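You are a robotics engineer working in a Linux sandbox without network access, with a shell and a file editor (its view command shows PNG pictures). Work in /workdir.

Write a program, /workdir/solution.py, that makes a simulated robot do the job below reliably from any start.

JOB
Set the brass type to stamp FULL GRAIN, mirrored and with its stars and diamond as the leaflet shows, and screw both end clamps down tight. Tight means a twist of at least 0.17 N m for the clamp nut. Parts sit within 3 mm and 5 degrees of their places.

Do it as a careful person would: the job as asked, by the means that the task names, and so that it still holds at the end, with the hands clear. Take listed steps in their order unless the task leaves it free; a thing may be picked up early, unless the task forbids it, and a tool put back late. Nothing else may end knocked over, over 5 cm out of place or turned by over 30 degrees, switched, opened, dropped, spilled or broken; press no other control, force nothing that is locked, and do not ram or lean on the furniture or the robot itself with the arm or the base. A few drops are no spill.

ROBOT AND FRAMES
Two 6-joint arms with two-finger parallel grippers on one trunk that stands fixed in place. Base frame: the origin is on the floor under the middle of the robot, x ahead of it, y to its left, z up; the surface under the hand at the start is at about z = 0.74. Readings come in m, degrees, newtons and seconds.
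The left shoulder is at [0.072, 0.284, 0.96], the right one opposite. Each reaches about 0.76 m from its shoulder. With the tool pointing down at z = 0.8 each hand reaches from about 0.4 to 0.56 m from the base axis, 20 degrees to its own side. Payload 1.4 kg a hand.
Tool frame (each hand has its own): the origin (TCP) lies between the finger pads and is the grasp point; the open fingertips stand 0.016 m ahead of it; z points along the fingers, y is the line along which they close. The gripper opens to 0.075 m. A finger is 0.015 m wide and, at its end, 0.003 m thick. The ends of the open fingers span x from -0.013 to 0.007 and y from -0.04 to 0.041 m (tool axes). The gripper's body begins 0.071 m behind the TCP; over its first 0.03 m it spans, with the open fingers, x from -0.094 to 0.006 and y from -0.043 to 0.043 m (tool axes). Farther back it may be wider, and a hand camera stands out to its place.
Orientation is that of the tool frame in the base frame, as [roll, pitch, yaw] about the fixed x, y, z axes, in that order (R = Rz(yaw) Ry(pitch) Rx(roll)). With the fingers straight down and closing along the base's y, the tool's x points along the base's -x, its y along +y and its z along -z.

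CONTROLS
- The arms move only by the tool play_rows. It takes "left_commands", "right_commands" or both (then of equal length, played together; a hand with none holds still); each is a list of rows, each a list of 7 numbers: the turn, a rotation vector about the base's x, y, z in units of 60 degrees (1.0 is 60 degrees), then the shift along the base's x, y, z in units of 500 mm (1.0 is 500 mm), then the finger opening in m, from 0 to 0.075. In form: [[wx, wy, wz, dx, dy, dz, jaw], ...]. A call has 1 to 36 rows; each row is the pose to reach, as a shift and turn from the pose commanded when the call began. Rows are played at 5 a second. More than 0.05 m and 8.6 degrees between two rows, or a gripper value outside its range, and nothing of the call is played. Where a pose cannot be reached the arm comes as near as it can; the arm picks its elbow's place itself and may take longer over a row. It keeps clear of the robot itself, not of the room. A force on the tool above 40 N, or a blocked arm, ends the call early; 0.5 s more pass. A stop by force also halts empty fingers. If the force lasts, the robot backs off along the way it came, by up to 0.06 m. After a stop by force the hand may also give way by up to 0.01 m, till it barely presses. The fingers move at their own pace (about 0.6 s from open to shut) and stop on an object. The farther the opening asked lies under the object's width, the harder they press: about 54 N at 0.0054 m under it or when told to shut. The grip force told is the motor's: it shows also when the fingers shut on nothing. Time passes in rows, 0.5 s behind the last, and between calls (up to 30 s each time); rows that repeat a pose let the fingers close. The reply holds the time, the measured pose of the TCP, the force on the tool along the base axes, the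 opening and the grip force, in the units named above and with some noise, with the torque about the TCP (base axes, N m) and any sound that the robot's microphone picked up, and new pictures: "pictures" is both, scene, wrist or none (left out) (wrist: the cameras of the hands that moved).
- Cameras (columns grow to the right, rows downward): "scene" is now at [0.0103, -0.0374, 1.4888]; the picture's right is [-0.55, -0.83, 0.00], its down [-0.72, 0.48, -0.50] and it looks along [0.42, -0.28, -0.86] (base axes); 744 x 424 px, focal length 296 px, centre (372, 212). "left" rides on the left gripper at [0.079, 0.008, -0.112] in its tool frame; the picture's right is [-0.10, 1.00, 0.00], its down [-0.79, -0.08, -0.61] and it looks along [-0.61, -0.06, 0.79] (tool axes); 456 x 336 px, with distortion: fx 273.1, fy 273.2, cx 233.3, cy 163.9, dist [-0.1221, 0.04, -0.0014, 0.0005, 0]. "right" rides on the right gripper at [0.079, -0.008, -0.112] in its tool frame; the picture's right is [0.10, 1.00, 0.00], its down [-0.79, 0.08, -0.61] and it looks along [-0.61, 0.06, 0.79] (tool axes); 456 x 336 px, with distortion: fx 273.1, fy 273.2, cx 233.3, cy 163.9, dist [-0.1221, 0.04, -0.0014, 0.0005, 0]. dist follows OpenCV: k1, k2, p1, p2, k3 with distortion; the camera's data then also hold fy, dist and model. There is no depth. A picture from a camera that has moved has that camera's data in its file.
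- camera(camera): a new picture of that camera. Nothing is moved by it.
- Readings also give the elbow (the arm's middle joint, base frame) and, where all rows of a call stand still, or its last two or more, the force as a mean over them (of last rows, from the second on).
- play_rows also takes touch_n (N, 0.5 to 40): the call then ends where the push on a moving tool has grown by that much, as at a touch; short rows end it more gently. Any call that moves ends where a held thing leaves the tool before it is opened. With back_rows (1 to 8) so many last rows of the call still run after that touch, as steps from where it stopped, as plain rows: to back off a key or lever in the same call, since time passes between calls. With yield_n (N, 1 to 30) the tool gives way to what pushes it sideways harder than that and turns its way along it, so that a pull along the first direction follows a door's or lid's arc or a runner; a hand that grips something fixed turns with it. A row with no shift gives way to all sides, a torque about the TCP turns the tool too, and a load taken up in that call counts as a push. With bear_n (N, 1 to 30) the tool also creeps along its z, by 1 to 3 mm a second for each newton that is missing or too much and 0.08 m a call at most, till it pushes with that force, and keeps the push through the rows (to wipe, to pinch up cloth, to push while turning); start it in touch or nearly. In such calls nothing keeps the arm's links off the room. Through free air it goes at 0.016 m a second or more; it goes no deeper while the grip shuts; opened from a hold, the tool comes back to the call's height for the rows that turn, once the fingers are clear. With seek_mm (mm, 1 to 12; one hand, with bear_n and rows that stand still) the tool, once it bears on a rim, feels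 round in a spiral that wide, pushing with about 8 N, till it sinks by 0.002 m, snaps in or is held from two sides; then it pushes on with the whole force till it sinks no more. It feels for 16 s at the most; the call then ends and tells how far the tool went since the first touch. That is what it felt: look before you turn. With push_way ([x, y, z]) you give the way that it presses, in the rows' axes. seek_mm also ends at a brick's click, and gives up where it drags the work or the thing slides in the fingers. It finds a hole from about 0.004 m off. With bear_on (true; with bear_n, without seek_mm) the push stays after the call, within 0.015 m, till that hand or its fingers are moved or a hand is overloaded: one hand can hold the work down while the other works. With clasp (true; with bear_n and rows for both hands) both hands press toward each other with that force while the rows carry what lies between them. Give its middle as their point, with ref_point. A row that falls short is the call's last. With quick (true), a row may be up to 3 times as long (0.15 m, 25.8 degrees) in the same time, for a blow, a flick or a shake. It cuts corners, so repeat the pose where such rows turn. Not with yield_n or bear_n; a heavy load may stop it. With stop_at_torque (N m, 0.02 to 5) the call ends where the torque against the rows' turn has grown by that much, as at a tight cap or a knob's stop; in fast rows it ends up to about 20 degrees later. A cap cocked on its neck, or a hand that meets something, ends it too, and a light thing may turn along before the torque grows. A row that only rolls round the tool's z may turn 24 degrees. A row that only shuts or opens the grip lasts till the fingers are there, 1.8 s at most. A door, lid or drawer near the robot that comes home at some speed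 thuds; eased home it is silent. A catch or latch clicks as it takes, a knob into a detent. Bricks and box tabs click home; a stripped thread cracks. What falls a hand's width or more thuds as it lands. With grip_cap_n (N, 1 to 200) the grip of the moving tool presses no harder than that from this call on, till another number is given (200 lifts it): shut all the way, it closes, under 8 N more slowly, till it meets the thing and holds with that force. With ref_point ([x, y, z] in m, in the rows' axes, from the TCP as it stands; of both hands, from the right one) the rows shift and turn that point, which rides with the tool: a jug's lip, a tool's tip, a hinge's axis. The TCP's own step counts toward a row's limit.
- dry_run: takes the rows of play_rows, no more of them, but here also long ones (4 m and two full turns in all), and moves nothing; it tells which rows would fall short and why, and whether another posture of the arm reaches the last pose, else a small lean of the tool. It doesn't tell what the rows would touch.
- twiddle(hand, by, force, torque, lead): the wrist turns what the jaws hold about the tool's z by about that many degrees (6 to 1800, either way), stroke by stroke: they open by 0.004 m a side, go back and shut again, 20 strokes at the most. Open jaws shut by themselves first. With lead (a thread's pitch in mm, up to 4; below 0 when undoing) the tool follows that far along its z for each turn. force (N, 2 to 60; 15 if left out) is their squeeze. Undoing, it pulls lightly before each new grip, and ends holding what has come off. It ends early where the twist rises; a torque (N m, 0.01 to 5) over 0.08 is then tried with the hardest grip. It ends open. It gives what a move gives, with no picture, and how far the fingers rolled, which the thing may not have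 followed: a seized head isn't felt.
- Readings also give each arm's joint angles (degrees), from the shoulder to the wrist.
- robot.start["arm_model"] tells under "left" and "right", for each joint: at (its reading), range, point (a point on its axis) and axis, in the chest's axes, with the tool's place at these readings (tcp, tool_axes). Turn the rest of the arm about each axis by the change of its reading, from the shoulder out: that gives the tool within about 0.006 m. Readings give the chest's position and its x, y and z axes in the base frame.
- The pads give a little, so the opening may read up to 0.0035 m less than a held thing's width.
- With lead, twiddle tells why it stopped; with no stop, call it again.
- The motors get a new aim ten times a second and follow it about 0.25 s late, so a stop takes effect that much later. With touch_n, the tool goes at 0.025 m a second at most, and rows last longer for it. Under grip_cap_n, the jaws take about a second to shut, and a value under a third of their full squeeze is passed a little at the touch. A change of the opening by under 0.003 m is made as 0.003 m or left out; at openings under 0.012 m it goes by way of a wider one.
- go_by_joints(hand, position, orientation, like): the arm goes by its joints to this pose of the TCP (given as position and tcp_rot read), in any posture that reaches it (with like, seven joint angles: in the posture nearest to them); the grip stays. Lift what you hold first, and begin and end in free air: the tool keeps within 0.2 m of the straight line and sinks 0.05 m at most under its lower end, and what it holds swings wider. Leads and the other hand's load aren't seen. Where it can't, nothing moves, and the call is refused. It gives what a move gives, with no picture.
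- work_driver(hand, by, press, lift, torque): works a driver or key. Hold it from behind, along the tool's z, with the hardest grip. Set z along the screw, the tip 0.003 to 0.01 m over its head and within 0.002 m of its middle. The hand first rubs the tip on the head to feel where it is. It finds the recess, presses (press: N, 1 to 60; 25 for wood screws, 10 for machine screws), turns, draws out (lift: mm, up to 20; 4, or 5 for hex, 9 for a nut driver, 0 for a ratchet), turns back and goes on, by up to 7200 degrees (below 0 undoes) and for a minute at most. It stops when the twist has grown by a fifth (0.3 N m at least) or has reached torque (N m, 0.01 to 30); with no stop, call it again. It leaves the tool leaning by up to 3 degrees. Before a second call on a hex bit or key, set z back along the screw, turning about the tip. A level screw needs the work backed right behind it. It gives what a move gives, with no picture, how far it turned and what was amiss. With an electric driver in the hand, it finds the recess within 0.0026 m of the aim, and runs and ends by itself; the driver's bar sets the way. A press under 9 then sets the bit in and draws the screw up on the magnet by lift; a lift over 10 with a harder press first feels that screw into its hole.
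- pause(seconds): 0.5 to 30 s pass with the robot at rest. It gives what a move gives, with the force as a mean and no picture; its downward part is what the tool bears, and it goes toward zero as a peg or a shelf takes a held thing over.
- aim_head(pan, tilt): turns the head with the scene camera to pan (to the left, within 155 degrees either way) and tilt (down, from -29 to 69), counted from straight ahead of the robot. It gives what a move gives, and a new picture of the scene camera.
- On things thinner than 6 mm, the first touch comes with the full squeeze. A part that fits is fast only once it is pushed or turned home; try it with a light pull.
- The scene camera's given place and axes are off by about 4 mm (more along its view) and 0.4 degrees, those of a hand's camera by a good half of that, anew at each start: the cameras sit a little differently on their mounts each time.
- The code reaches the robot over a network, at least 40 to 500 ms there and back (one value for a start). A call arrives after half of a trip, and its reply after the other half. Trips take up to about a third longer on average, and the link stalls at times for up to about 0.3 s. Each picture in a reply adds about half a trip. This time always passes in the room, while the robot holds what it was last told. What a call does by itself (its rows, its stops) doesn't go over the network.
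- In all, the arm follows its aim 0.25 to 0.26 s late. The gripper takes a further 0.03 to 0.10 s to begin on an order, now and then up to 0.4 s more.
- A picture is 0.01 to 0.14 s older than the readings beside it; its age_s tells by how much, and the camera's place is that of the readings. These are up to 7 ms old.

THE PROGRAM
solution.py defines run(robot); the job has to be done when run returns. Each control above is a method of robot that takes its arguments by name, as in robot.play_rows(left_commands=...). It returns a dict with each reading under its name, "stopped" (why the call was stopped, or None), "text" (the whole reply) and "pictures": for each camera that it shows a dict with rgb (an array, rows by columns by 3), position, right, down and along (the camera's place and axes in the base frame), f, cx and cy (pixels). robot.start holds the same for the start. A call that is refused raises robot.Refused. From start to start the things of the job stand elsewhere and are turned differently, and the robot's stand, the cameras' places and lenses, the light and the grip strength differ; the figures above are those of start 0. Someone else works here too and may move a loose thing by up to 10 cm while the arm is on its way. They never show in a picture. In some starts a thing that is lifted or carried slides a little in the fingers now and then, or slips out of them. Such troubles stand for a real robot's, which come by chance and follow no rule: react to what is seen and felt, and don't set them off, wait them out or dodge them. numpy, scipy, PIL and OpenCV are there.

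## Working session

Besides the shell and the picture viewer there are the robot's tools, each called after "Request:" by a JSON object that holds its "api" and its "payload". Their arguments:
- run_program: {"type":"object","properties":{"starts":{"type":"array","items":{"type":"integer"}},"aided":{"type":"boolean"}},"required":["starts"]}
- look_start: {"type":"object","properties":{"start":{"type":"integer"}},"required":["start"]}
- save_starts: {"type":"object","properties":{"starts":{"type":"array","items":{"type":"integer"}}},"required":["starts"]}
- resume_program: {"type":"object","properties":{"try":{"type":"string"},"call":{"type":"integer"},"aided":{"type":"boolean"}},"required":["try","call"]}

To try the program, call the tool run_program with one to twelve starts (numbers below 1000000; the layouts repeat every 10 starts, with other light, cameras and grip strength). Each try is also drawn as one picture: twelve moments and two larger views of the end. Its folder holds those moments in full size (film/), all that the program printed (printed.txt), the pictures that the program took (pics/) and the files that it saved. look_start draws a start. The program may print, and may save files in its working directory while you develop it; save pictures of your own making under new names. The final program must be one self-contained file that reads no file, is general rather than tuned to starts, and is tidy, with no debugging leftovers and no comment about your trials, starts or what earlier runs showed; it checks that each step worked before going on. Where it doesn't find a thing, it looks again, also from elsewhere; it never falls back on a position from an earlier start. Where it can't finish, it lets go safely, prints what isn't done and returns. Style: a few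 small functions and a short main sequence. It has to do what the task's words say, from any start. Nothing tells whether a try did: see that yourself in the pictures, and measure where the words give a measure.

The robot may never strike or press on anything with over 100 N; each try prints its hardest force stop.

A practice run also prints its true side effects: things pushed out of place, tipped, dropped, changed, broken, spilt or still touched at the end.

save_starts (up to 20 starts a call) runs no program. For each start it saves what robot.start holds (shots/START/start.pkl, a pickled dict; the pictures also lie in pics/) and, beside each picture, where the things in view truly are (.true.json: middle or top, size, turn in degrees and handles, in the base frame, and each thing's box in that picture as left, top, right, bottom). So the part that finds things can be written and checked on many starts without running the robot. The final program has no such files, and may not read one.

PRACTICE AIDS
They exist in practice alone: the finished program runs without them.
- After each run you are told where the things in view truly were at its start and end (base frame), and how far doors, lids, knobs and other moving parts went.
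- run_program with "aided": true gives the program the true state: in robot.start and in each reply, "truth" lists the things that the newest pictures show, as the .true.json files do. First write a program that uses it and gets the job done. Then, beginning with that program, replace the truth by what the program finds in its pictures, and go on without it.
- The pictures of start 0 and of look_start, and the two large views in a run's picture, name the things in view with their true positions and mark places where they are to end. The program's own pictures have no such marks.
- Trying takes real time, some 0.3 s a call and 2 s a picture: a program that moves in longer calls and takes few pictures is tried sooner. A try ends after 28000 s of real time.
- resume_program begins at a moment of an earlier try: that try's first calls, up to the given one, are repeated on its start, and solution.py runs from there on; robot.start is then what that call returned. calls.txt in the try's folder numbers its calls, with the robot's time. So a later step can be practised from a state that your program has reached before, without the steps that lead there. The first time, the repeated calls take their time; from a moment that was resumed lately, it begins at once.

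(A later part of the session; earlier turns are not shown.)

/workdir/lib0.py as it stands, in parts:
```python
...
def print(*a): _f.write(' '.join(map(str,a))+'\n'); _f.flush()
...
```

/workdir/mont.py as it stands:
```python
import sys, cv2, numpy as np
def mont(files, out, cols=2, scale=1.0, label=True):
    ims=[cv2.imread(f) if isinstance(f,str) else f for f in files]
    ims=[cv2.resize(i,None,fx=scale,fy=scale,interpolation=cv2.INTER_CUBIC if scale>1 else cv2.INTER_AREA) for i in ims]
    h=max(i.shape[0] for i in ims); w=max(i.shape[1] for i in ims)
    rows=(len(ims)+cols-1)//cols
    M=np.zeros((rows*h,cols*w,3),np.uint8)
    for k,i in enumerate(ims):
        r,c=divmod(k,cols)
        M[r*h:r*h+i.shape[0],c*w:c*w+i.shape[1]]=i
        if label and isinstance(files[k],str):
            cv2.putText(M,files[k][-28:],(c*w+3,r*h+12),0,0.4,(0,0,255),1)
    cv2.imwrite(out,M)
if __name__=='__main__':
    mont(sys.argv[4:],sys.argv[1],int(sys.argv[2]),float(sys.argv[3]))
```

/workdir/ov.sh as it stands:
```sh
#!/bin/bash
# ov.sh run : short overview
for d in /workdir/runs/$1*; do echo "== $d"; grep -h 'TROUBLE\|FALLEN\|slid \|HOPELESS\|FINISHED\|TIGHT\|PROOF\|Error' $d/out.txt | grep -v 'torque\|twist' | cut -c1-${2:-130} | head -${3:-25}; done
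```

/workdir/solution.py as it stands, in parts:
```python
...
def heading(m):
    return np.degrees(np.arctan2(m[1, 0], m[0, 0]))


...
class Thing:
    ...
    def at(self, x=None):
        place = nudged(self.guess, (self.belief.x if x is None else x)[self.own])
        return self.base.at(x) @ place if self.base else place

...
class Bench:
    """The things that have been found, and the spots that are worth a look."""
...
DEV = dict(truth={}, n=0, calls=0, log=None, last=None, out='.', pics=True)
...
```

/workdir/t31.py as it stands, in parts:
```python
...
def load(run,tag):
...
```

Request:
{"api": "run_program", "payload": {"starts": [9010,9121,9232,9343,9454,9565,9676,9787,9898,9909]}}

```text
start 9010: the program ran to its end; ended at 2537 s after 1228 calls; force stops 0; side effects: none; picture: runs/081_start9010/film.png
truly, at the start (base frame, m): star type middle [0.466, -0.489, 0.752], turned 50.0 degrees; letter f type middle [0.455, -0.358, 0.752], turned -21.0 degrees; letter u type middle [0.447, -0.411, 0.752], turned 26.0 degrees; letter l type middle [0.528, -0.453, 0.752], turned 178.0 degrees; diamond type middle [0.567, -0.426, 0.752], turned 19.0 degrees; letter g type middle [0.512, -0.384, 0.752], turned 122.0 degrees; letter r type middle [0.284, -0.656, 0.752], turned 58.0 degrees; letter a type middle [0.45, -0.192, 0.752], turned -11.0 degrees; letter i type middle [0.541, -0.32, 0.752], turned 4.0 degrees; letter n type middle [0.305, -0.292, 0.752], turned 91.0 degrees; star type middle [0.391, -0.585, 0.752], turned 142.0 degrees; end clamp middle [0.519, -0.038, 0.757], turned 89.0 degrees; end clamp middle [0.606, -0.112, 0.757], turned 107.0 degrees; clamp nut middle [0.602, -0.238, 0.751], turned 23.0 degrees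; clamp nut middle [0.563, -0.283, 0.751], turned 113.0 degrees; letter o type middle [0.25, -0.44, 0.761], turned -135.0 degrees
truly, at the end (base frame, m): star type middle [0.476, -0.26, 0.786], turned 45.0 degrees; letter f type middle [0.383, -0.353, 0.786], turned -135.0 degrees; letter u type middle [0.392, -0.344, 0.786], turned -135.0 degrees; letter l type middle [0.402, -0.334, 0.786], turned -135.0 degrees; letter l type middle [0.411, -0.324, 0.786], turned -135.0 degrees; diamond type middle [0.419, -0.316, 0.786], turned 45.0 degrees; letter g type middle [0.428, -0.308, 0.786], turned -135.0 degrees; letter r type middle [0.439, -0.297, 0.786], turned -135.0 degrees; letter a type middle [0.45, -0.285, 0.786], turned -135.0 degrees; letter i type middle [0.458, -0.277, 0.786], turned 45.0 degrees; letter n type middle [0.466, -0.269, 0.786], turned -135.0 degrees; star type middle [0.374, -0.362, 0.786], turned -135.0 degrees; end clamp middle [0.499, -0.237, 0.769], turned 45.0 degrees; end clamp middle [0.35, -0.386, 0.769], turned -134.0 degrees; clamp nut middle [0.507, -0.228, 0.769], turned 54.0 degrees; clamp nut middle [0.341, -0.394, 0.769], turned -37.0 degrees

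start 9121: the program ran to its end; ended at 2222 s after 1035 calls; force stops 0; side effects: none; picture: runs/081_start9121/film.png
truly, at the start (base frame, m): star type middle [0.559, 0.121, 0.752], turned 118.0 degrees; letter f type middle [0.428, -0.053, 0.752], turned 165.0 degrees; letter u type middle [0.369, -0.027, 0.752], turned -67.0 degrees; letter l type middle [0.479, -0.405, 0.752], turned 83.0 degrees; letter l type middle [0.624, -0.21, 0.752], turned 116.0 degrees; diamond type middle [0.603, -0.175, 0.752], turned 95.0 degrees; letter g type middle [0.409, -0.403, 0.752], turned -113.0 degrees; letter r type middle [0.388, 0.117, 0.752], turned 91.0 degrees; letter a type middle [0.37, 0.048, 0.752], turned -52.0 degrees; letter i type middle [0.281, -0.154, 0.752], turned 62.0 degrees; letter n type middle [0.571, 0.009, 0.752], turned 63.0 degrees; star type middle [0.551, -0.079, 0.752], turned 126.0 degrees; end clamp middle [0.36, 0.261, 0.757], turned -14.0 degrees; end clamp middle [0.625, -0.045, 0.757], turned -169.0 degrees; clamp nut middle [0.448, 0.222, 0.751], turned -60.0 degrees; clamp nut middle [0.626, -0.124, 0.751], turned -42.0 degrees
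truly, at the end (base frame, m): star type middle [0.47, 0.103, 0.786], turned 90.0 degrees; letter f type middle [0.47, -0.029, 0.786], turned -90.0 degrees; letter u type middle [0.47, -0.016, 0.786], turned -90.0 degrees; letter l type middle [0.47, -0.002, 0.786], turned -90.0 degrees; letter l type middle [0.47, 0.011, 0.786], turned -90.0 degrees; diamond type middle [0.47, 0.022, 0.786], turned 90.0 degrees; letter g type middle [0.47, 0.034, 0.786], turned -90.0 degrees; letter r type middle [0.47, 0.05, 0.786], turned -90.0 degrees; letter a type middle [0.47, 0.066, 0.786], turned -90.0 degrees; letter i type middle [0.47, 0.078, 0.786], turned 90.0 degrees; letter n type middle [0.47, 0.089, 0.786], turned 90.0 degrees; star type middle [0.47, -0.043, 0.786], turned 90.0 degrees; end clamp middle [0.47, 0.135, 0.769], turned 89.0 degrees; end clamp middle [0.47, -0.075, 0.769], turned -90.0 degrees; clamp nut middle [0.47, -0.088, 0.769], turned -162.0 degrees; clamp nut middle [0.47, 0.147, 0.769], turned 33.0 degrees

start 9232: the program ran to its end; ended at 1944 s after 925 calls; force stops 0; side effects: none; picture: runs/081_start9232/film.png
truly, at the start (base frame, m): star type middle [0.617, 0.07, 0.752], turned -69.0 degrees; letter f type middle [0.567, 0.049, 0.752], turned -22.0 degrees; letter u type middle [0.634, -0.067, 0.752], turned 11.0 degrees; letter l type middle [0.534, -0.048, 0.752], turned 121.0 degrees; letter l type middle [0.639, -0.223, 0.752], turned 54.0 degrees; diamond type middle [0.395, -0.156, 0.752], turned -178.0 degrees; letter g type middle [0.561, -0.107, 0.752], turned -55.0 degrees; letter r type middle [0.385, -0.069, 0.752], turned 10.0 degrees; letter i type middle [0.366, -0.326, 0.752],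 turned 149.0 degrees; letter n type middle [0.253, -0.238, 0.752], turned 97.0 degrees; star type middle [0.364, -0.234, 0.752], turned -142.0 degrees; end clamp middle [0.461, 0.164, 0.757], turned -34.0 degrees; end clamp middle [0.538, 0.127, 0.757], turned -68.0 degrees; clamp nut middle [0.394, 0.274, 0.751], turned -112.0 degrees; clamp nut middle [0.33, 0.05, 0.751], turned -140.0 degrees; letter o type middle [0.438, -0.234, 0.761], turned -90.0 degrees
truly, at the end (base frame, m): star type middle [0.47, 0.053, 0.786], turned -90.0 degrees; letter f type middle [0.47, -0.08, 0.786], turned -91.0 degrees; letter u type middle [0.47, -0.066, 0.786], turned -90.0 degrees; letter l type middle [0.47, -0.039, 0.786], turned -91.0 degrees; letter l type middle [0.47, -0.052, 0.786], turned -90.0 degrees; diamond type middle [0.47, -0.028, 0.786], turned -91.0 degrees; letter g type middle [0.47, -0.016, 0.786], turned -91.0 degrees; letter r type middle [0.47, 0.0, 0.786], turned -90.0 degrees; letter a type middle [0.47, 0.016, 0.786], turned -90.0 degrees; letter i type middle [0.47, 0.029, 0.786], turned -90.0 degrees; letter n type middle [0.47, 0.04, 0.786], turned 90.0 degrees; star type middle [0.47, -0.093, 0.786], turned -91.0 degrees; end clamp middle [0.471, 0.085, 0.769], turned 90.0 degrees; end clamp middle [0.47, -0.126, 0.769], turned -90.0 degrees; clamp nut middle [0.47, 0.097, 0.769], turned -36.0 degrees; clamp nut middle [0.47, -0.138, 0.769], turned 115.0 degrees

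start 9343: the program ran to its end; ended at 2589 s after 1231 calls; force stops 0; side effects: none; picture: runs/081_start9343/film.png
truly, at the start (base frame, m): star type middle [0.611, 0.107, 0.752], turned -45.0 degrees; letter f type middle [0.353, -0.252, 0.752], turned 140.0 degrees; letter u type middle [0.353, -0.18, 0.752], turned 128.0 degrees; letter l type middle [0.416, 0.015, 0.752], turned 135.0 degrees; letter l type middle [0.597, 0.032, 0.752], turned -156.0 degrees; diamond type middle [0.493, -0.338, 0.752], turned -80.0 degrees; letter g type middle [0.336, -0.067, 0.752], turned 25.0 degrees; letter r type middle [0.567, -0.033, 0.752], turned 8.0 degrees; letter a type middle [0.694, -0.236, 0.752], turned -83.0 degrees; letter i type middle [0.672, -0.297, 0.752], turned 120.0 degrees; letter n type middle [0.695, -0.074, 0.752], turned 55.0 degrees; star type middle [0.646, -0.003, 0.752], turned 96.0 degrees; end clamp middle [0.466, 0.336, 0.757], turned -126.0 degrees; end clamp middle [0.429, 0.173, 0.757], turned -151.0 degrees; clamp nut middle [0.449, 0.067, 0.751], turned -95.0 degrees; clamp nut middle [0.465, 0.253, 0.751], turned 9.0 degrees
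truly, at the end (base frame, m): star type middle [0.52, -0.042, 0.786], turned -89.0 degrees; letter f type middle [0.52, -0.029, 0.786], turned -89.0 degrees; letter u type middle [0.52, -0.016, 0.786], turned -89.0 degrees; letter l type middle [0.52, 0.011, 0.786], turned -89.0 degrees; letter l type middle [0.52, -0.002, 0.786], turned -89.0 degrees; diamond type middle [0.52, 0.022, 0.786], turned 89.0 degrees; letter g type middle [0.52, 0.034, 0.786], turned -91.0 degrees; letter r type middle [0.52, 0.05, 0.786], turned -91.0 degrees; letter a type middle [0.52, 0.066, 0.786], turned -90.0 degrees; letter i type middle [0.52, 0.078, 0.786], turned -90.0 degrees; letter n type middle [0.52, 0.09, 0.786], turned -90.0 degrees; star type middle [0.52, 0.103, 0.786], turned -90.0 degrees; end clamp middle [0.52, 0.135, 0.769], turned 90.0 degrees; end clamp middle [0.52, -0.075, 0.769], turned -90.0 degrees; clamp nut middle [0.52, 0.147, 0.769], turned 64.0 degrees; clamp nut middle [0.52, -0.088, 0.769], turned -95.0 degrees

start 9454: the program ran to its end; ended at 2101 s after 874 calls; force stops 0; side effects: none; picture: runs/081_start9454/film.png
truly, at the start (base frame, m): letter u type middle [0.354, -0.408, 0.752], turned -67.0 degrees; letter l type middle [0.354, -0.194, 0.752], turned -22.0 degrees; letter l type middle [0.243, -0.213, 0.752], turned 112.0 degrees; diamond type middle [0.359, -0.516, 0.752], turned 163.0 degrees; letter g type middle [0.428, -0.475, 0.752], turned 60.0 degrees; letter r type middle [0.564, -0.356, 0.752], turned -86.0 degrees; letter a type middle [0.284, -0.299, 0.752], turned -139.0 degrees; letter i type middle [0.231, -0.33, 0.752], turned 40.0 degrees; star type middle [0.223, -0.166, 0.752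], turned 174.0 degrees; end clamp middle [0.656, -0.111, 0.757], turned 43.0 degrees; end clamp middle [0.445, -0.354, 0.757], turned -3.0 degrees; clamp nut middle [0.5, -0.294, 0.751], turned -175.0 degrees; clamp nut middle [0.51, -0.098, 0.751], turned 47.0 degrees; letter o type middle [0.19, -0.401, 0.761], turned -133.0 degrees; letter e type middle [0.28, -0.485, 0.761], turned -133.0 degrees; type board middle [0.214, -0.466, 0.746], turned -133.0 degrees
truly, at the end (base frame, m): star type middle [0.338, -0.327, 0.786], turned -135.0 degrees; letter f type middle [0.347, -0.318, 0.786], turned -135.0 degrees; letter u type middle [0.356, -0.309, 0.786], turned -135.0 degrees; letter l type middle [0.375, -0.29, 0.786], turned -135.0 degrees; letter l type middle [0.366, -0.299, 0.786], turned -135.0 degrees; diamond type middle [0.383, -0.282, 0.786], turned -135.0 degrees; letter g type middle [0.392, -0.273, 0.786], turned -136.0 degrees; letter r type middle [0.403, -0.262, 0.786], turned -136.0 degrees; letter a type middle [0.414, -0.25, 0.786], turned -135.0 degrees; letter i type middle [0.423, -0.242, 0.786], turned 45.0 degrees; letter n type middle [0.431, -0.234, 0.786], turned 45.0 degrees; star type middle [0.441, -0.224, 0.786], turned -134.0 degrees; end clamp middle [0.463, -0.202, 0.769], turned 45.0 degrees; end clamp middle [0.315, -0.35, 0.769], turned -136.0 degrees; clamp nut middle [0.306, -0.359, 0.769], turned 38.0 degrees; clamp nut middle [0.472, -0.193, 0.769], turned 78.0 degrees

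start 9565: the program ran to its end; ended at 2280 s after 951 calls; force stops 0; side effects: none; picture: runs/081_start9565/film.png
truly, at the start (base frame, m): star type middle [0.73, -0.314, 0.752], turned 74.0 degrees; letter f type middle [0.618, -0.285, 0.752], turned -20.0 degrees; letter u type middle [0.27, -0.109, 0.752], turned 11.0 degrees; letter l type middle [0.354, -0.109, 0.752], turned 88.0 degrees; letter l type middle [0.544, -0.336, 0.752], turned -155.0 degrees; diamond type middle [0.389, -0.007, 0.752], turned 54.0 degrees; letter g type middle [0.547, 0.012, 0.752], turned -124.0 degrees; letter r type middle [0.619, 0.003, 0.752], turned 175.0 degrees; letter a type middle [0.4, -0.073, 0.752], turned -89.0 degrees; letter i type middle [0.364, -0.229, 0.752], turned 123.0 degrees; letter n type middle [0.374, -0.281, 0.752], turned 146.0 degrees; star type middle [0.623, -0.237, 0.752], turned 78.0 degrees; end clamp middle [0.463, 0.262, 0.757], turned 162.0 degrees; end clamp middle [0.591, 0.08, 0.757], turned -66.0 degrees; clamp nut middle [0.393, 0.079, 0.751], turned -24.0 degrees; clamp nut middle [0.318, -0.032, 0.751], turned 54.0 degrees
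truly, at the end (base frame, m): star type middle [0.47, -0.044, 0.786], turned 90.0 degrees; letter f type middle [0.47, -0.031, 0.786], turned -90.0 degrees; letter u type middle [0.47, -0.018, 0.786], turned -90.0 degrees; letter l type middle [0.47, 0.009, 0.786], turned -90.0 degrees; letter l type middle [0.47, -0.004, 0.786], turned -90.0 degrees; diamond type middle [0.47, 0.02, 0.786], turned 90.0 degrees; letter g type middle [0.47, 0.032, 0.786], turned -90.0 degrees; letter r type middle [0.47, 0.048, 0.786], turned -90.0 degrees; letter a type middle [0.47, 0.064, 0.786], turned -90.0 degrees; letter i type middle [0.47, 0.078, 0.786], turned 90.0 degrees; letter n type middle [0.47, 0.09, 0.786], turned -90.0 degrees; star type middle [0.47, 0.103, 0.786], turned -90.0 degrees; end clamp middle [0.47, 0.135, 0.769], turned 90.0 degrees; end clamp middle [0.47, -0.075, 0.769], turned -90.0 degrees; clamp nut middle [0.47, 0.147, 0.769], turned 49.0 degrees; clamp nut middle [0.47, -0.088, 0.769], turned -55.0 degrees

start 9676: the program ran to its end; ended at 2360 s after 1104 calls; force stops 0; side effects: none; picture: runs/081_start9676/film.png
truly, at the start (base frame, m): star type middle [0.617, 0.022, 0.752], turned 5.0 degrees; letter f type middle [0.567, -0.01, 0.752], turned 24.0 degrees; letter u type middle [0.617, -0.244, 0.752], turned 112.0 degrees; letter l type middle [0.541, 0.094, 0.752], turned 119.0 degrees; letter l type middle [0.39, 0.083, 0.752], turned 138.0 degrees; diamond type middle [0.532, 0.18, 0.752], turned 112.0 degrees; letter g type middle [0.386, -0.068, 0.752], turned -100.0 degrees; letter r type middle [0.624, -0.142, 0.752], turned -31.0 degrees; letter a type middle [0.512, -0.093, 0.752], turned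 -153.0 degrees; letter i type middle [0.72, -0.214, 0.752], turned -80.0 degrees; letter n type middle [0.25, -0.224, 0.752], turned -4.0 degrees; star type middle [0.366, -0.349, 0.752], turned 36.0 degrees; end clamp middle [0.369, 0.193, 0.757], turned -89.0 degrees; end clamp middle [0.625, -0.044, 0.757], turned 97.0 degrees; clamp nut middle [0.379, -0.018, 0.751], turned 162.0 degrees; clamp nut middle [0.522, 0.237, 0.751], turned 141.0 degrees
truly, at the end (base frame, m): star type middle [0.47, 0.102, 0.786], turned -89.0 degrees; letter f type middle [0.47, -0.029, 0.786], turned -90.0 degrees; letter u type middle [0.47, -0.016, 0.786], turned -90.0 degrees; letter l type middle [0.47, 0.011, 0.786], turned -90.0 degrees; letter l type middle [0.47, -0.002, 0.786], turned -90.0 degrees; letter g type middle [0.47, 0.034, 0.786], turned -90.0 degrees; letter r type middle [0.47, 0.05, 0.786], turned -90.0 degrees; letter a type middle [0.47, 0.066, 0.786], turned -90.0 degrees; letter i type middle [0.47, 0.078, 0.786], turned -90.0 degrees; letter n type middle [0.47, 0.089, 0.786], turned -90.0 degrees; star type middle [0.47, -0.042, 0.786], turned 90.0 degrees; end clamp middle [0.47, 0.135, 0.769], turned 90.0 degrees; end clamp middle [0.47, -0.076, 0.769], turned -90.0 degrees; clamp nut middle [0.47, 0.147, 0.769], turned 96.0 degrees; clamp nut middle [0.47, -0.088, 0.769], turned 37.0 degrees; painted tab middle [0.432, 0.438, 0.757], turned -85.0 degrees

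start 9787: the program ran to its end; ended at 2332 s after 1106 calls; force stops 0; side effects: none; picture: runs/081_start9787/film.png
truly, at the start (base frame, m): star type middle [0.594, -0.141, 0.752], turned -39.0 degrees; letter f type middle [0.64, -0.09, 0.752], turned 145.0 degrees; letter u type middle [0.345, -0.205, 0.752], turned 112.0 degrees; letter l type middle [0.612, 0.055, 0.752], turned 159.0 degrees; letter l type middle [0.382, 0.011, 0.752], turned 171.0 degrees; diamond type middle [0.532, -0.013, 0.752], turned -3.0 degrees; letter g type middle [0.531, -0.163, 0.752], turned -172.0 degrees; letter r type middle [0.331, -0.087, 0.752], turned -87.0 degrees; letter a type middle [0.482, -0.142, 0.752], turned 73.0 degrees; letter i type middle [0.33, -0.167, 0.752], turned -115.0 degrees; letter n type middle [0.31, 0.011, 0.752], turned 154.0 degrees; star type middle [0.409, -0.104, 0.752], turned -111.0 degrees; end clamp middle [0.504, 0.288, 0.757], turned 83.0 degrees; end clamp middle [0.584, 0.118, 0.757], turned -163.0 degrees; clamp nut middle [0.275, 0.117, 0.751], turned 62.0 degrees; letter o type middle [0.457, -0.225, 0.761], turned -91.0 degrees
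truly, at the end (base frame, m): star type middle [0.47, 0.103, 0.786], turned 90.0 degrees; letter f type middle [0.47, -0.029, 0.786], turned -90.0 degrees; letter u type middle [0.47, -0.016, 0.786], turned -90.0 degrees; letter l type middle [0.47, -0.002, 0.786], turned -90.0 degrees; letter l type middle [0.47, 0.011, 0.786], turned -90.0 degrees; diamond type middle [0.47, 0.022, 0.786], turned -90.0 degrees; letter g type middle [0.47, 0.034, 0.786], turned -90.0 degrees; letter r type middle [0.47, 0.05, 0.786], turned -90.0 degrees; letter a type middle [0.47, 0.065, 0.786], turned -90.0 degrees; letter i type middle [0.47, 0.078, 0.786], turned -90.0 degrees; letter n type middle [0.47, 0.09, 0.786], turned -90.0 degrees; star type middle [0.47, -0.042, 0.786], turned -90.0 degrees; end clamp middle [0.469, -0.075, 0.769], turned -90.0 degrees; end clamp middle [0.471, 0.135, 0.769], turned 90.0 degrees; clamp nut middle [0.47, -0.088, 0.769], turned -31.0 degrees; clamp nut middle [0.47, 0.147, 0.769], turned 33.0 degrees

start 9898: the program ran to its end; ended at 2381 s after 1055 calls; force stops 0; side effects: none; picture: runs/081_start9898/film.png
truly, at the start (base frame, m): star type middle [0.644, -0.081, 0.752], turned -28.0 degrees; letter f type middle [0.389, -0.01, 0.752], turned 156.0 degrees; letter u type middle [0.534, -0.035, 0.752], turned 103.0 degrees; letter l type middle [0.566, 0.192, 0.752], turned 153.0 degrees; letter l type middle [0.73, -0.244, 0.752], turned 118.0 degrees; diamond type middle [0.374, -0.223, 0.752], turned 24.0 degrees; letter g type middle [0.565, 0.009, 0.752], turned 46.0 degrees; letter r type middle [0.512, -0.39, 0.752], turned 53.0 degrees; letter a type middle [0.67, -0.124, 0.752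], turned -3.0 degrees; letter i type middle [0.378, -0.356, 0.752], turned -178.0 degrees; letter n type middle [0.584, -0.324, 0.752], turned -143.0 degrees; star type middle [0.339, -0.111, 0.752], turned -118.0 degrees; end clamp middle [0.365, -0.053, 0.757], turned 10.0 degrees; end clamp middle [0.57, 0.082, 0.757], turned 68.0 degrees; clamp nut middle [0.628, 0.078, 0.751], turned -68.0 degrees; clamp nut middle [0.395, 0.052, 0.751], turned -172.0 degrees
truly, at the end (base frame, m): star type middle [0.47, 0.102, 0.786], turned -90.0 degrees; letter f type middle [0.47, -0.03, 0.786], turned -90.0 degrees; letter u type middle [0.47, -0.016, 0.786], turned -90.0 degrees; letter l type middle [0.47, -0.003, 0.786], turned -90.0 degrees; letter l type middle [0.47, 0.011, 0.786], turned -90.0 degrees; diamond type middle [0.47, 0.022, 0.786], turned 90.0 degrees; letter g type middle [0.47, 0.034, 0.786], turned -90.0 degrees; letter r type middle [0.47, 0.049, 0.786], turned -90.0 degrees; letter a type middle [0.47, 0.065, 0.786], turned -90.0 degrees; letter i type middle [0.47, 0.077, 0.786], turned -90.0 degrees; letter n type middle [0.47, 0.089, 0.786], turned -90.0 degrees; star type middle [0.47, -0.042, 0.786], turned -90.0 degrees; end clamp middle [0.47, -0.075, 0.769], turned -89.0 degrees; end clamp middle [0.47, 0.134, 0.769], turned 90.0 degrees; clamp nut middle [0.47, 0.147, 0.769], turned 6.0 degrees; clamp nut middle [0.47, -0.088, 0.769], turned 82.0 degrees

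start 9909: the program ran to its end; ended at 2211 s after 1002 calls; force stops 0; side effects: none; picture: runs/081_start9909/film.png
truly, at the start (base frame, m): star type middle [0.613, -0.129, 0.752], turned 134.0 degrees; letter f type middle [0.381, -0.212, 0.752], turned -94.0 degrees; letter l type middle [0.354, -0.114, 0.752], turned -10.0 degrees; letter l type middle [0.538, -0.357, 0.752], turned -114.0 degrees; diamond type middle [0.621, 0.113, 0.752], turned 149.0 degrees; letter g type middle [0.572, 0.042, 0.752], turned -166.0 degrees; letter r type middle [0.636, -0.18, 0.752], turned -79.0 degrees; letter a type middle [0.333, -0.014, 0.752], turned -124.0 degrees; letter i type middle [0.49, -0.348, 0.752], turned 121.0 degrees; letter n type middle [0.546, -0.057, 0.752], turned 66.0 degrees; star type middle [0.616, -0.318, 0.752], turned -19.0 degrees; end clamp middle [0.427, 0.336, 0.757], turned -90.0 degrees; end clamp middle [0.505, 0.272, 0.757], turned -61.0 degrees; clamp nut middle [0.596, 0.179, 0.751], turned -20.0 degrees; clamp nut middle [0.398, 0.14, 0.751], turned -130.0 degrees; letter o type middle [0.438, -0.184, 0.761], turned -90.0 degrees
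truly, at the end (base frame, m): star type middle [0.47, 0.102, 0.786], turned -90.0 degrees; letter f type middle [0.47, -0.03, 0.786], turned -90.0 degrees; letter u type middle [0.47, -0.017, 0.786], turned -90.0 degrees; letter l type middle [0.47, 0.01, 0.786], turned -90.0 degrees; letter l type middle [0.47, -0.003, 0.786], turned -90.0 degrees; letter g type middle [0.47, 0.034, 0.786], turned -90.0 degrees; letter r type middle [0.47, 0.049, 0.786], turned -90.0 degrees; letter a type middle [0.47, 0.065, 0.786], turned -90.0 degrees; letter i type middle [0.47, 0.077, 0.786], turned -90.0 degrees; letter n type middle [0.47, 0.088, 0.786], turned 90.0 degrees; star type middle [0.47, -0.043, 0.786], turned 90.0 degrees; end clamp middle [0.47, 0.135, 0.769], turned 90.0 degrees; end clamp middle [0.47, -0.076, 0.769], turned -91.0 degrees; clamp nut middle [0.47, 0.147, 0.769], turned 52.0 degrees; clamp nut middle [0.47, -0.088, 0.769], turned 120.0 degrees; painted tab middle [0.432, 0.438, 0.757], turned -85.0 degrees
```

```bash
cd /workdir && ./ov.sh 081 150 18; grep -c 'DISLODGE\|DRAG' runs/081*/out.txt
```

```text
== /workdir/runs/081_start9010
[283] TROUBLE Trouble('the part slipped out of the fingers')
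[303] FALLEN U 0.93521523 [ 279.99 -238.61  747.  ] [1. 0. 0.] -63.25290452093683
[318] TROUBLE Trouble('the part slipped out of the fingers')
[338] FALLEN U 0.9307344 [ 357.37 -311.1   750.  ] [ 0. -1.  0.] 42.48845813083858
[530] TROUBLE Trouble('the part slipped out of the fingers')
[634] TROUBLE Trouble('the N is not where it was')
[655] FALLEN N 0.9465571 [ 310.4  -303.91  747.  ] [1. 0. 0.] 111.6053714834015
[668] TROUBLE Trouble('the part slipped out of the fingers')
[688] FALLEN N 0.94794565 [ 347.37 -265.02  747.  ] [1. 0. 0.] 42.257734154098905
[1026] TIGHT 0.38 18.0
[1195] TIGHT 0.57 18.0
[1223] PROOF [] [-0.3, -0.0, 0.3, 0.2, -0.2, -1.1, -0.5, -0.2, -0.4, -0.3, -0.2, -0.6, -0.0, -0.0, 0.2, -0.2]
[1223] FINISHED
== /workdir/runs/081_start9121
[351] TROUBLE Trouble('the G is not where it was')
[451] TROUBLE Trouble('the part slipped out of the fingers')
[693] TROUBLE Trouble('the part slipped out of the fingers')
[861] TIGHT 0.45 18.0
[996] TIGHT 0.41 18.0
[1030] PROOF [] [0.5, -0.1, -0.3, -0.1, -0.2, 0.1, -0.1, -0.7, -0.5, -0.3, -0.4, 0.1, -0.0, 0.0, 0.1, -0.1]
[1030] FINISHED
== /workdir/runs/081_start9232
[753] TIGHT 0.27 18.0
[889] TIGHT 0.37 18.0
[919] PROOF [] [0.6, 0.7, -0.0, -0.4, -0.7, -0.6, -0.5, -0.3, 0.2, -0.6, -0.9, -0.7, 0.0, 0.0, 0.4, -0.4]
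[919] FINISHED
== /workdir/runs/081_start9343
[123] FALLEN N 0.9667396 [696.64 -79.81 740.  ] [0. 0. 1.] -128.05106372516227
[675] TROUBLE Trouble('the clamp has slid in the fingers')
[767] TROUBLE Trouble('the part slipped out of the fingers')
[789] FALLEN nut 0.3279934 [478.28  88.19 757.32] [0.93 0.   0.36] 175.3489169747763
[1052] TIGHT 0.39 18.0
[1192] TIGHT 0.47 18.0
[1226] PROOF [] [-0.6, -0.3, -0.1, 0.1, 0.2, -0.3, -0.0, -0.4, -0.4, -1.0, -0.5, -0.5, 0.0, -0.0, 0.4, -0.2]
[1226] FINISHED
== /workdir/runs/081_start9454
[712] TIGHT 0.34 18.0
[845] TIGHT 0.31 18.0
[869] PROOF [] [0.1, 0.2, 0.6, 0.3, 0.1, 0.4, 0.1, 0.1, 0.2, 0.6, 0.3, -0.4, 0.0, -0.0, 0.2, -0.1]
[869] FINISHED
== /workdir/runs/081_start9565
[779] TIGHT 0.3 18.0
[917] TIGHT 0.33 18.0
[946] PROOF [] [1.4, 1.4, 1.8, 1.5, 1.6, 2.1, 2.0, 2.1, 2.2, 0.5, -0.8, -0.7, 0.0, -0.0, 0.3, -0.3]
[946] FINISHED
== /workdir/runs/081_start9676
[67] FALLEN nut 0.40710574 [632.94 -59.28 765.24] [ 0.91 -0.   -0.41] 148.0297364565167
[132] FALLEN I 0.9552994 [ 717.02 -210.62  740.  ] [0. 0. 1.] 99.67042513886486
[908] TIGHT 0.26 18.0
[1045] TROUBLE Trouble('stopped in row 5 (left hand): the held thing left the tool; the commanded pose is now the measured one')
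[1066] TIGHT 0.36 18.0
[1099] PROOF [] [-0.2, -0.6, -0.3, -0.3, -0.4, -0.0, -0.1, 0.1, 0.4, 0.4, 0.4, 0.4, 0.0, 0.0, 0.4, -0.2]
[1099] FINISHED
== /workdir/runs/081_start9787
[142] TROUBLE Trouble('the part slipped out of the fingers')
[162] FALLEN U 0.95139426 [ 336.99 -222.52  750.  ] [ 0. -1.  0.] 126.45534095280881
[525] TROUBLE Trouble('the part slipped out of the fingers')
[587] TROUBLE Trouble('the fingers missed the clamp')
[678] TROUBLE Trouble('the clamp is not where it was')
[684] TROUBLE Trouble('the clamp is not where it was')
[695] TROUBLE Trouble('the fingers missed the clamp')
[709] TROUBLE Trouble('the part slipped out of the fingers')
[744] TROUBLE Trouble('the fingers missed the clamp')
[750] TROUBLE Trouble('the clamp is not where it was')
[914] TROUBLE Trouble('stopped in row 7 (right hand): the held thing left the tool; the commanded pose is now the measured one')
[936] TIGHT 0.34 18.0
[1072] TIGHT 0.38 18.0
[1101] PROOF [] [0.1, 0.1, 0.2, 0.5, 0.2, 0.7, 0.5, 0.8, 0.9, 0.2, -0.3, -0.3, -0.0, 0.0, 0.3, -0.2]
[1101] FINISHED
== /workdir/runs/081_start9898
[70] FALLEN L 0.90789235 [ 733.1  -240.03  740.  ] [0. 0. 1.] 117.19617903082
[853] TIGHT 0.52 18.0
[1017] TIGHT 0.48 18.0
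[1050] PROOF [] [0.4, 0.3, 0.4, 0.4, 0.4, 0.5, 0.4, 0.5, 0.5, 1.0, 0.3, 0.5, 0.0, 0.0, 0.3, -0.2]
[1050] FINISHED
== /workdir/runs/081_start9909
[200] TROUBLE Trouble('the part slipped out of the fingers')
[365] TROUBLE Trouble('the part slipped out of the fingers')
[603] TROUBLE Trouble('the clamp does not go down into its place')
[628] TROUBLE Trouble('the part slipped out of the fingers')
[815] TIGHT 0.53 18.0
[965] TIGHT 0.37 18.0
[997] PROOF [] [1.0, 0.7, 0.9, 0.9, 0.7, 0.3, 0.3, 0.5, 0.9, 1.1, 0.8, 1.6, 0.0, -0.0, 0.4, -0.3]
[997] FINISHED
runs/081_start9010/out.txt:0
runs/081_start9121/out.txt:0
runs/081_start9232/out.txt:0
runs/081_start9343/out.txt:1
runs/081_start9454/out.txt:0
runs/081_start9565/out.txt:0
runs/081_start9676/out.txt:1
runs/081_start9787/out.txt:0
runs/081_start9898/out.txt:0
runs/081_start9909/out.txt:0
```

```bash
cd /workdir && f(){ echo "== $1"; awk -F'[][]' -v a=$2 -v b=$3 '$2>=a && $2<=b' runs/$1/out.txt | grep -v 'HOME\|CHECKP\|align' | cut -c1-170; }; f 081_start9787 570 600;  f 081_start9787 665 775
```

```text
== 081_start9787
[570] look left 0.3s holder star*
[571] down [ 4.19 -0.11 -2.17 -0.17 -1.23  0.21] [-1.4, 2.0, 3.6]
[571] slide [-1.31 -0.11 -2.17 -0.17 -1.23  0.21] [-1.4, 2.0, 3.6]
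[572] slide [ 0.64 -0.48 -2.04 -0.08 -1.23  0.05] [-1.8, 1.8, 2.8]
[575] look left 0.5s holder
[575] placed True [-0.6  -0.4   0.07  0.07 -0.06 -0.88]
[575] PLAN clamp left merit 1.01 width 4 tilt 24 24 [-23.    -7.81  29.5 ] [  25.   -100.     -0.35    0.17    0.13 -150.47]
[579] look left 1.8s holder clamp?
[581] look left 1.8s holder clamp?
[584] look left 1.7s holder clamp?
[587] grip error [ 0.38 -0.97 -0.29  0.28  0.12 -0.04] opening 0.0 4 False
[587] TROUBLE Trouble('the fingers missed the clamp')
[590] look left 2.0s holder clamp?
[590] PLAN clamp left merit 1.08 width 22 tilt 0 0 [-21.  -0.  21.] [  25.   -100.     -0.35    0.16    0.13 -150.47]
[594] look left 1.5s holder clamp?
[597] look left 1.6s holder clamp?
[600] look left 1.7s 
== 081_start9787
[669] look left 1.9s holder clamp*?
[671] set down [-0.99 -0.07  0.22 -0.15 -0.62 -0.2 ]
[674] look left 2.1s holder +clamp
[674] PLAN clamp left merit 0.32 width 22 tilt 0 0 [-17.   0.  39.] final
[678] look left 1.5s holder clamp? +clamp
[678] TROUBLE Trouble('the clamp is not where it was')
[681] look left 0.4s holder
[681] PLAN clamp left merit 1.03 width 22 tilt 20 20 [-23.86   0.    22.35] [  75.   -100.     -0.27    0.01   -0.15   89.57]
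[684] look left 0.4s  -clamp
[684] TROUBLE Trouble('the clamp is not where it was')
[687] look left 0.4s 
[687] PLAN clamp left merit 0.41 width 22 tilt 8 8 [-34.5   0.   30. ] [  75.   -100.     -0.27    0.01   -0.15   89.57]
[690] look left 2.7s holder +clamp
[692] look left 1.6s holder
[694] look left 0.3s holder
[695] grip error [ 0.66  0.07  0.92 -0.07 -0.2  -0.05] opening 0.0 22 False
[695] TROUBLE Trouble('the fingers missed the clamp')
[698] look left 2.4s holder
[698] PLAN clamp left merit 1.00 width 22 tilt 8 8 [-37.21   0.    20.53] [  75.   -100.     -0.28    0.01   -0.15   89.58]
[702] look left 2.4s holder
[704] look left 1.5s holder
[707] look left 2.2s clamp?
[708] grip error [ 0.14 -0.78 -0.51  0.04 -0.16  0.23] opening 21.2 22 0
[708] holding [ -33.85    0.     25.     -0.   -172.16   -0.  ]
[709]   STOPPED play_rows stopped in row 3 (left hand): the held thing left the tool; the commanded pose is now the measured one
[709] TROUBLE Trouble('the part slipped out of the fingers')
[712] look left 2.4s holder +clamp
[716] look left 0.2s holder
[719] look left 0.1s holder
[722] look left 0.0s holder
[727] look right 0.2s holder
[730] look right 0.1s holder
[733] look right 0.1s holder
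[733] PLAN clamp left merit 0.14 width 22 tilt 26 52 [18.86 -0.   11.09] [  74.97 -103.54    4.9    -9.31   -9.39  -90.02]
[738] look left 2.4s clamp?
[740] look left 2.6s clamp?
[743] look left 1.6s clamp?
[744] grip error [ 0.48 -0.09 -0.48 -0.36  0.32 -0.08] opening 0.0 22 False
[744] TROUBLE Trouble('the fingers missed the clamp')
[747] look left 2.2s 
[747] PLAN clamp left merit 0.37 width 22 tilt 8 8 [-15.4    0.    38.12] final
[750] look left 1.4s holder clamp?
[750] TROUBLE Trouble('the clamp is not where it was')
[753] look left 1.3s holder +clamp
[753] PLAN clamp left merit 0.08 width 22 tilt 16 16 [-13.5  -0.   38.6] final
[756] look left 0.4s holder
[759] look left 0.3s holder
[761] look left 1.7s holder
[763] grip error [ 0.02  0.36  0.22 -0.09 -0.02 -0.02] opening 21.2 22 0
[763] holding [ 23.64  -0.    33.61 178.25  -0.   -25.02]
[765] look left 0.3s holder L? clamp*
[765] in hand True [ 23.55   0.47  34.08 178.17   0.84 -25.28]
[770] look left 0.5s holder clamp*
[772] look left 0.5s holder clamp*
[773] look left 0.5s holder clamp*
[775] look left 0.5s holder clamp*
```

```bash
cd /workdir && python3 mont.py v/a.png 5 0.5 $(ls runs/081_start9787/o0*.jpg | awk -F'/o0' '($2+0>=574 && $2+0<=592) || ($2+0>=670 && $2+0<=760)' | head -30)
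```

```text
(no output)
```

View /workdir/v/a.png

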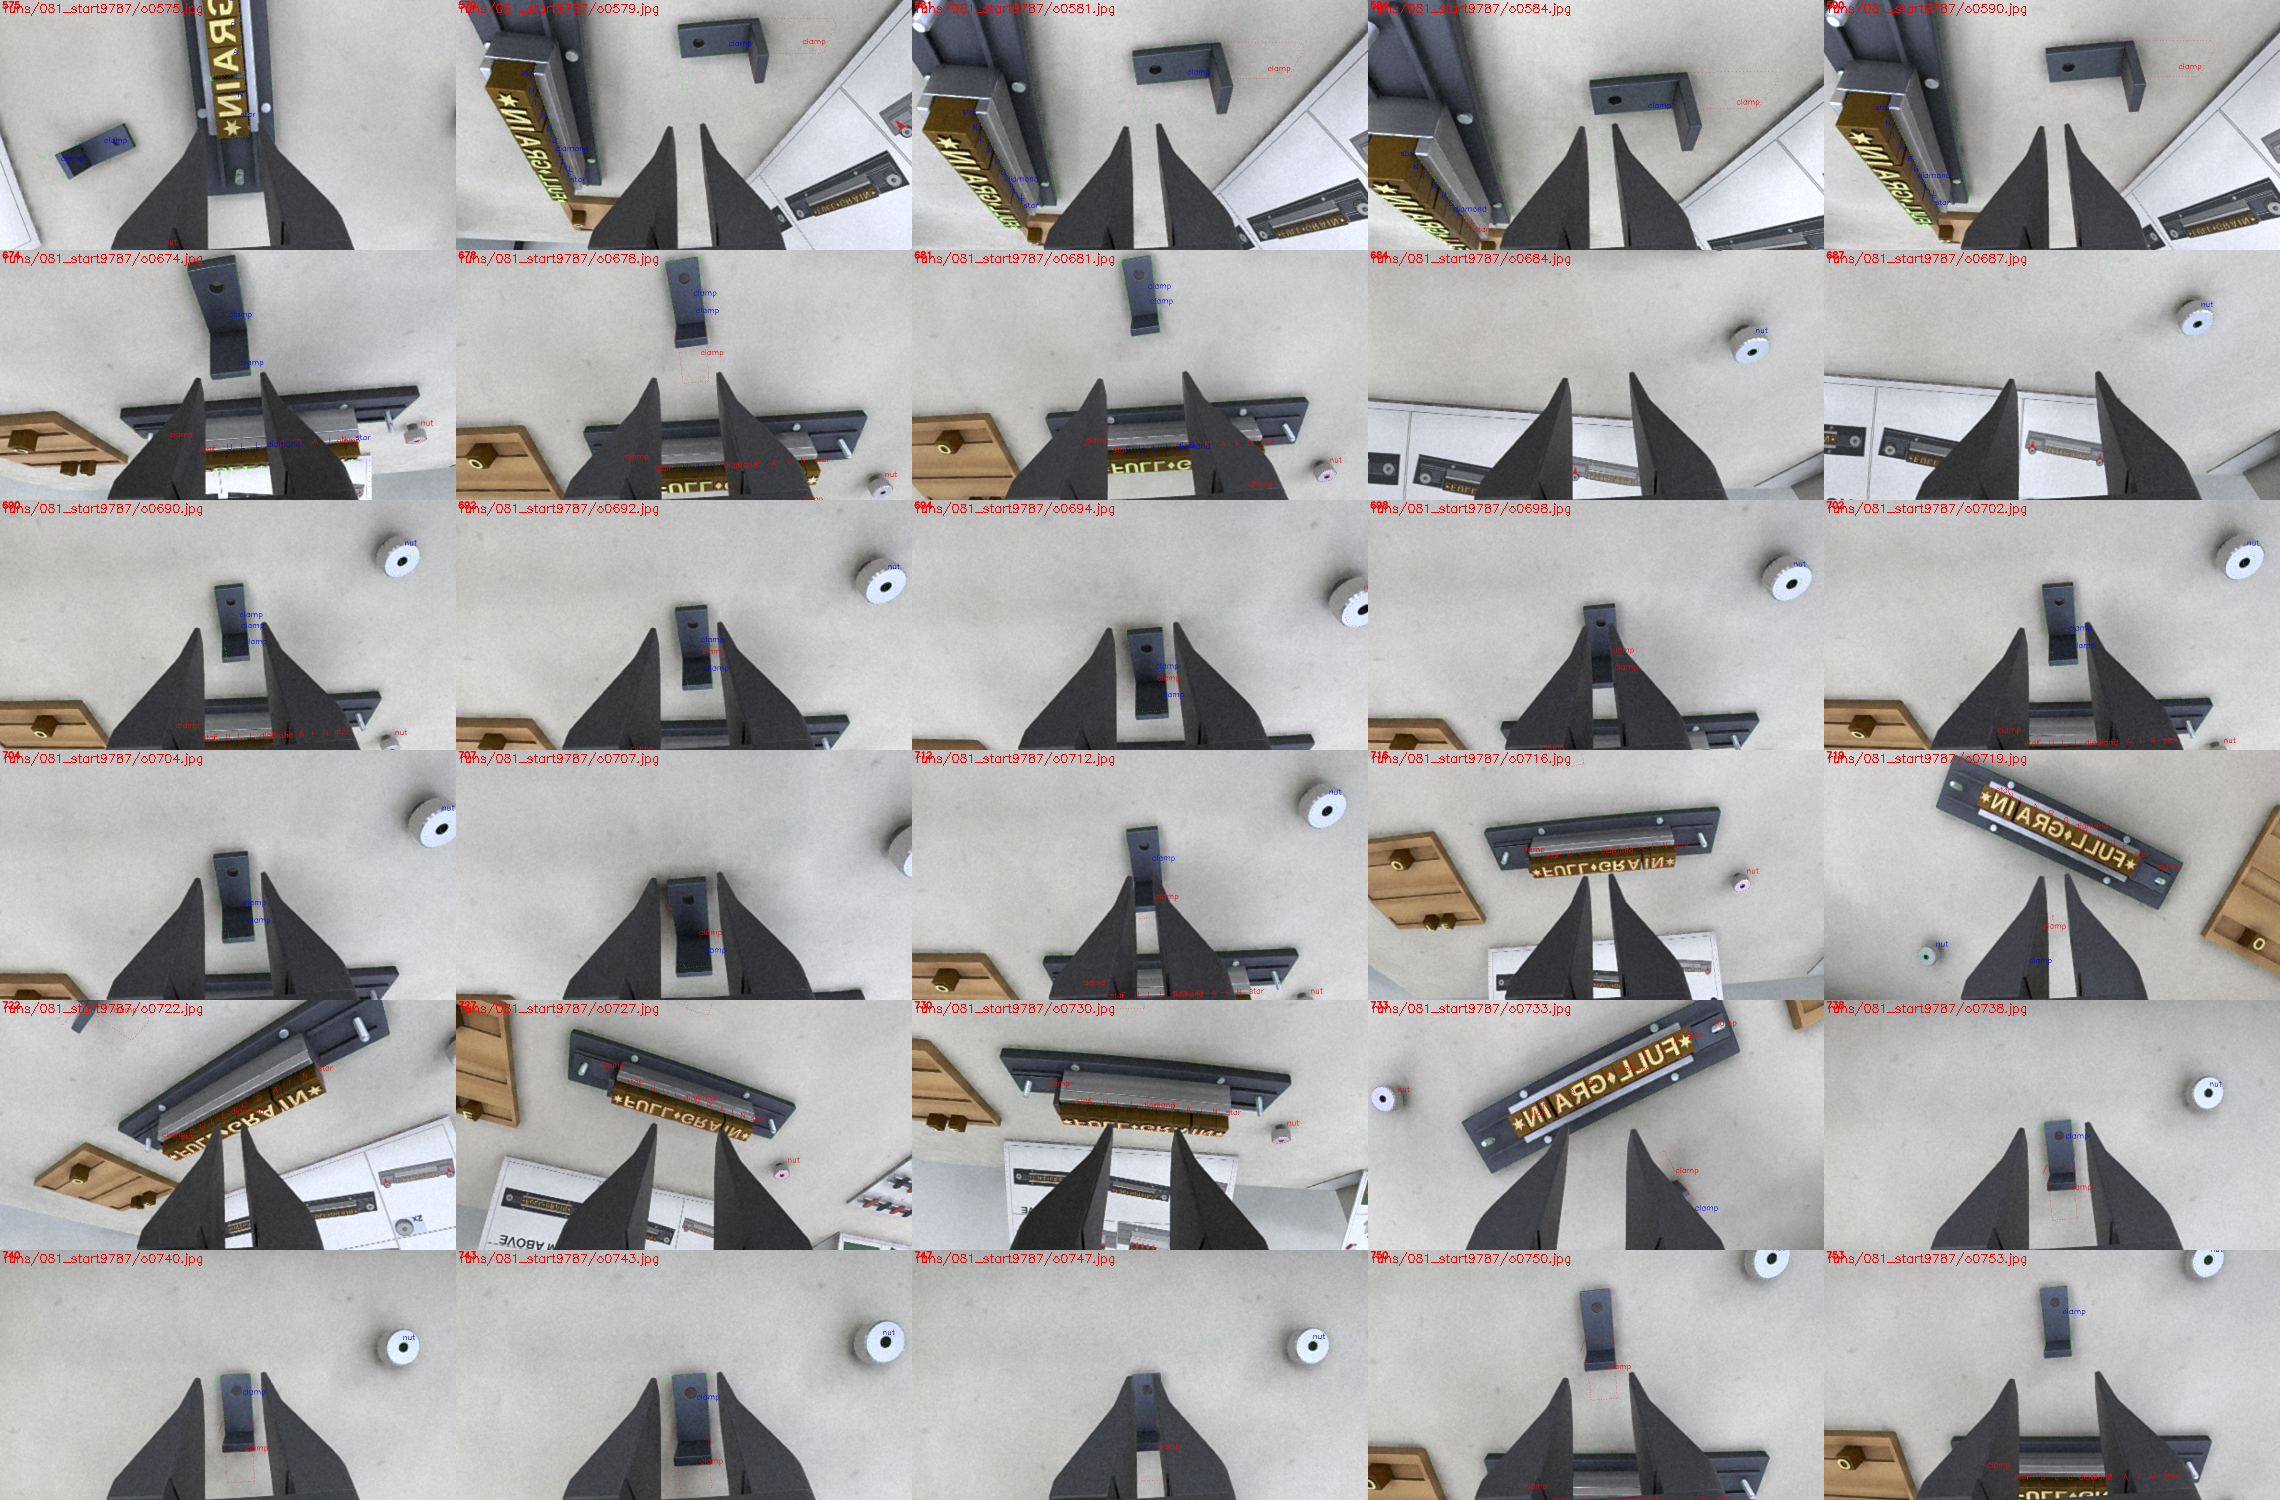

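```bash
cd /workdir && cat > rp6.py <<'E'
# rp6.py run upto : replay, telling about clamps and nuts; saves the state before each look
import sys,pickle,os,types,numpy as np
run=sys.argv[1]; out=f'/workdir/rp_{run}'; os.makedirs(out,exist_ok=True)
m=types.ModuleType('S'); sys.modules['S']=m; exec(compile(open('/workdir/solution.py').read(),'/workdir/solution.py','exec'),m.__dict__)
m.cv2.setNumThreads(1); calls=pickle.load(open(f'/workdir/runs/{run}/calls.pkl','rb'))[:int(sys.argv[2])]; m.DEV['out']=out; m.DEV['pics']=False
_o=m.Bench.observe; last=[None]
def observe(b,view):
    _o(b,view)
    s=[(t.name,*(t.at()[:2,3]/4).round().astype(int)*4,int(round(m.heading(t.at())/10)*10),tuple(t.at()[2,:3].round(1)+0)) for t in b.things if t.name in('clamp',) and not t.arm]
    if s!=last[0]: print(m.DEV['calls'],[(int(x),int(y),h,[float(v) for v in u],round(float(t.seen or 0),2)) for (n,x,y,h,u),t in zip(s,[t for t in b.things if t.name=='clamp' and not t.arm])])
    last[0]=s
m.Bench.observe=observe
try: m.run(None,calls)
except SystemExit as e: print(e)
E
OMP_NUM_THREADS=1 timeout 570 python3 rp6.py 081_start9787 765
```

```text
8 []
42 [(592, 120, 20, [0.0, 0.0, 1.0], 1.0)]
48 [(592, 120, 20, [0.0, 0.0, 1.0], 0.0), (512, 292, 80, [0.0, 0.0, 1.0], 1.0)]
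217 [(592, 120, 20, [0.0, 0.0, 1.0], 0.0), (512, 292, 80, [0.0, 0.0, 1.0], 0.0), (636, 132, 10, [0.0, 0.0, 1.0], 1.0)]
499 [(592, 120, 20, [0.0, 0.0, 1.0], 0.74), (512, 288, 80, [0.0, 0.0, 1.0], 0.0), (636, 132, 10, [0.0, 0.0, 1.0], 0.0)]
590 [(512, 288, 80, [0.0, 0.0, 1.0], 0.0), (636, 132, 10, [0.0, 0.0, 1.0], 0.0)]
594 [(512, 292, 80, [0.0, 0.0, 1.0], 0.97), (636, 132, 10, [0.0, 0.0, 1.0], 0.0)]
603 [(636, 132, 10, [0.0, 0.0, 1.0], 0.0)]
613 [(380, 4, 120, [0.0, 0.0, 1.0], 0.99), (636, 132, 10, [0.0, 0.0, 1.0], 0.0)]
628 [(636, 132, 10, [0.0, 0.0, 1.0], 0.0)]
652 [(480, -72, -90, [0.0, 0.0, 1.0], 1.0), (636, 132, 10, [0.0, 0.0, 1.0], 0.0)]
659 [(480, -72, -90, [0.0, 0.0, 1.0], 0.0), (636, 132, 10, [0.0, 0.0, 1.0], 0.78), (592, 120, 20, [0.0, 0.0, 1.0], 1.0)]
664 [(480, -72, -90, [0.0, 0.0, 1.0], 0.0), (592, 120, 20, [0.0, 0.0, 1.0], 0.0)]
674 [(480, -72, -90, [0.0, 0.0, 1.0], 0.0), (380, 8, 0, [0.0, 0.0, 1.0], 0.84), (592, 120, 20, [0.0, 0.0, 1.0], 0.0), (336, 4, 0, [0.0, 0.0, 1.0], 1.0)]
678 [(480, -72, -90, [0.0, 0.0, 1.0], 0.0), (380, 8, 0, [0.0, 0.0, 1.0], 0.0), (592, 120, 20, [0.0, 0.0, 1.0], 0.0), (336, 4, 0, [0.0, 0.0, 1.0], 0.78), (348, 4, 0, [0.0, 0.0, 1.0], 1.0)]
681 [(480, -72, -90, [0.0, 0.0, 1.0], 0.0), (592, 120, 20, [0.0, 0.0, 1.0], 0.0), (336, 4, 0, [0.0, 0.0, 1.0], 0.88), (348, 4, 0, [0.0, 0.0, 1.0], 0.72)]
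684 [(480, -72, -90, [0.0, 0.0, 1.0], 0.0), (336, 4, 0, [0.0, 0.0, 1.0], 0.0), (348, 4, 0, [0.0, 0.0, 1.0], 0.0)]
690 [(480, -72, -90, [0.0, 0.0, 1.0], 0.0), (336, 4, 0, [0.0, 0.0, 1.0], 0.84), (348, 4, 0, [0.0, 0.0, 1.0], 0.59), (364, 8, 0, [0.0, 0.0, 1.0], 1.0)]
698 [(480, -72, -90, [0.0, 0.0, 1.0], 0.0), (348, 4, 0, [0.0, 0.0, 1.0], 0.0), (364, 8, 0, [0.0, 0.0, 1.0], 0.0)]
704 [(480, -72, -90, [0.0, 0.0, 1.0], 0.0), (348, 4, 0, [0.0, 0.0, 1.0], 0.54), (364, 8, 10, [0.0, 0.0, 1.0], 0.63)]
712 [(480, -72, -90, [0.0, 0.0, 1.0], 0.0), (364, 8, 10, [0.0, 0.0, 1.0], 0.0), (304, 4, -70, [1.0, 0.0, 0.0], 1.0)]
738 [(480, -72, -90, [0.0, 0.0, 1.0], 0.0), (364, 8, 10, [0.0, 0.0, 1.0], 0.0), (304, 4, -50, [1.0, 0.0, 0.0], 0.84)]
747 [(480, -72, -90, [0.0, 0.0, 1.0], 0.0), (364, 8, 10, [0.0, 0.0, 1.0], 0.0)]
753 [(480, -72, -90, [0.0, 0.0, 1.0], 0.0), (328, 8, -180, [0.0, 0.0, 1.0], 1.0)]
end of replay
```

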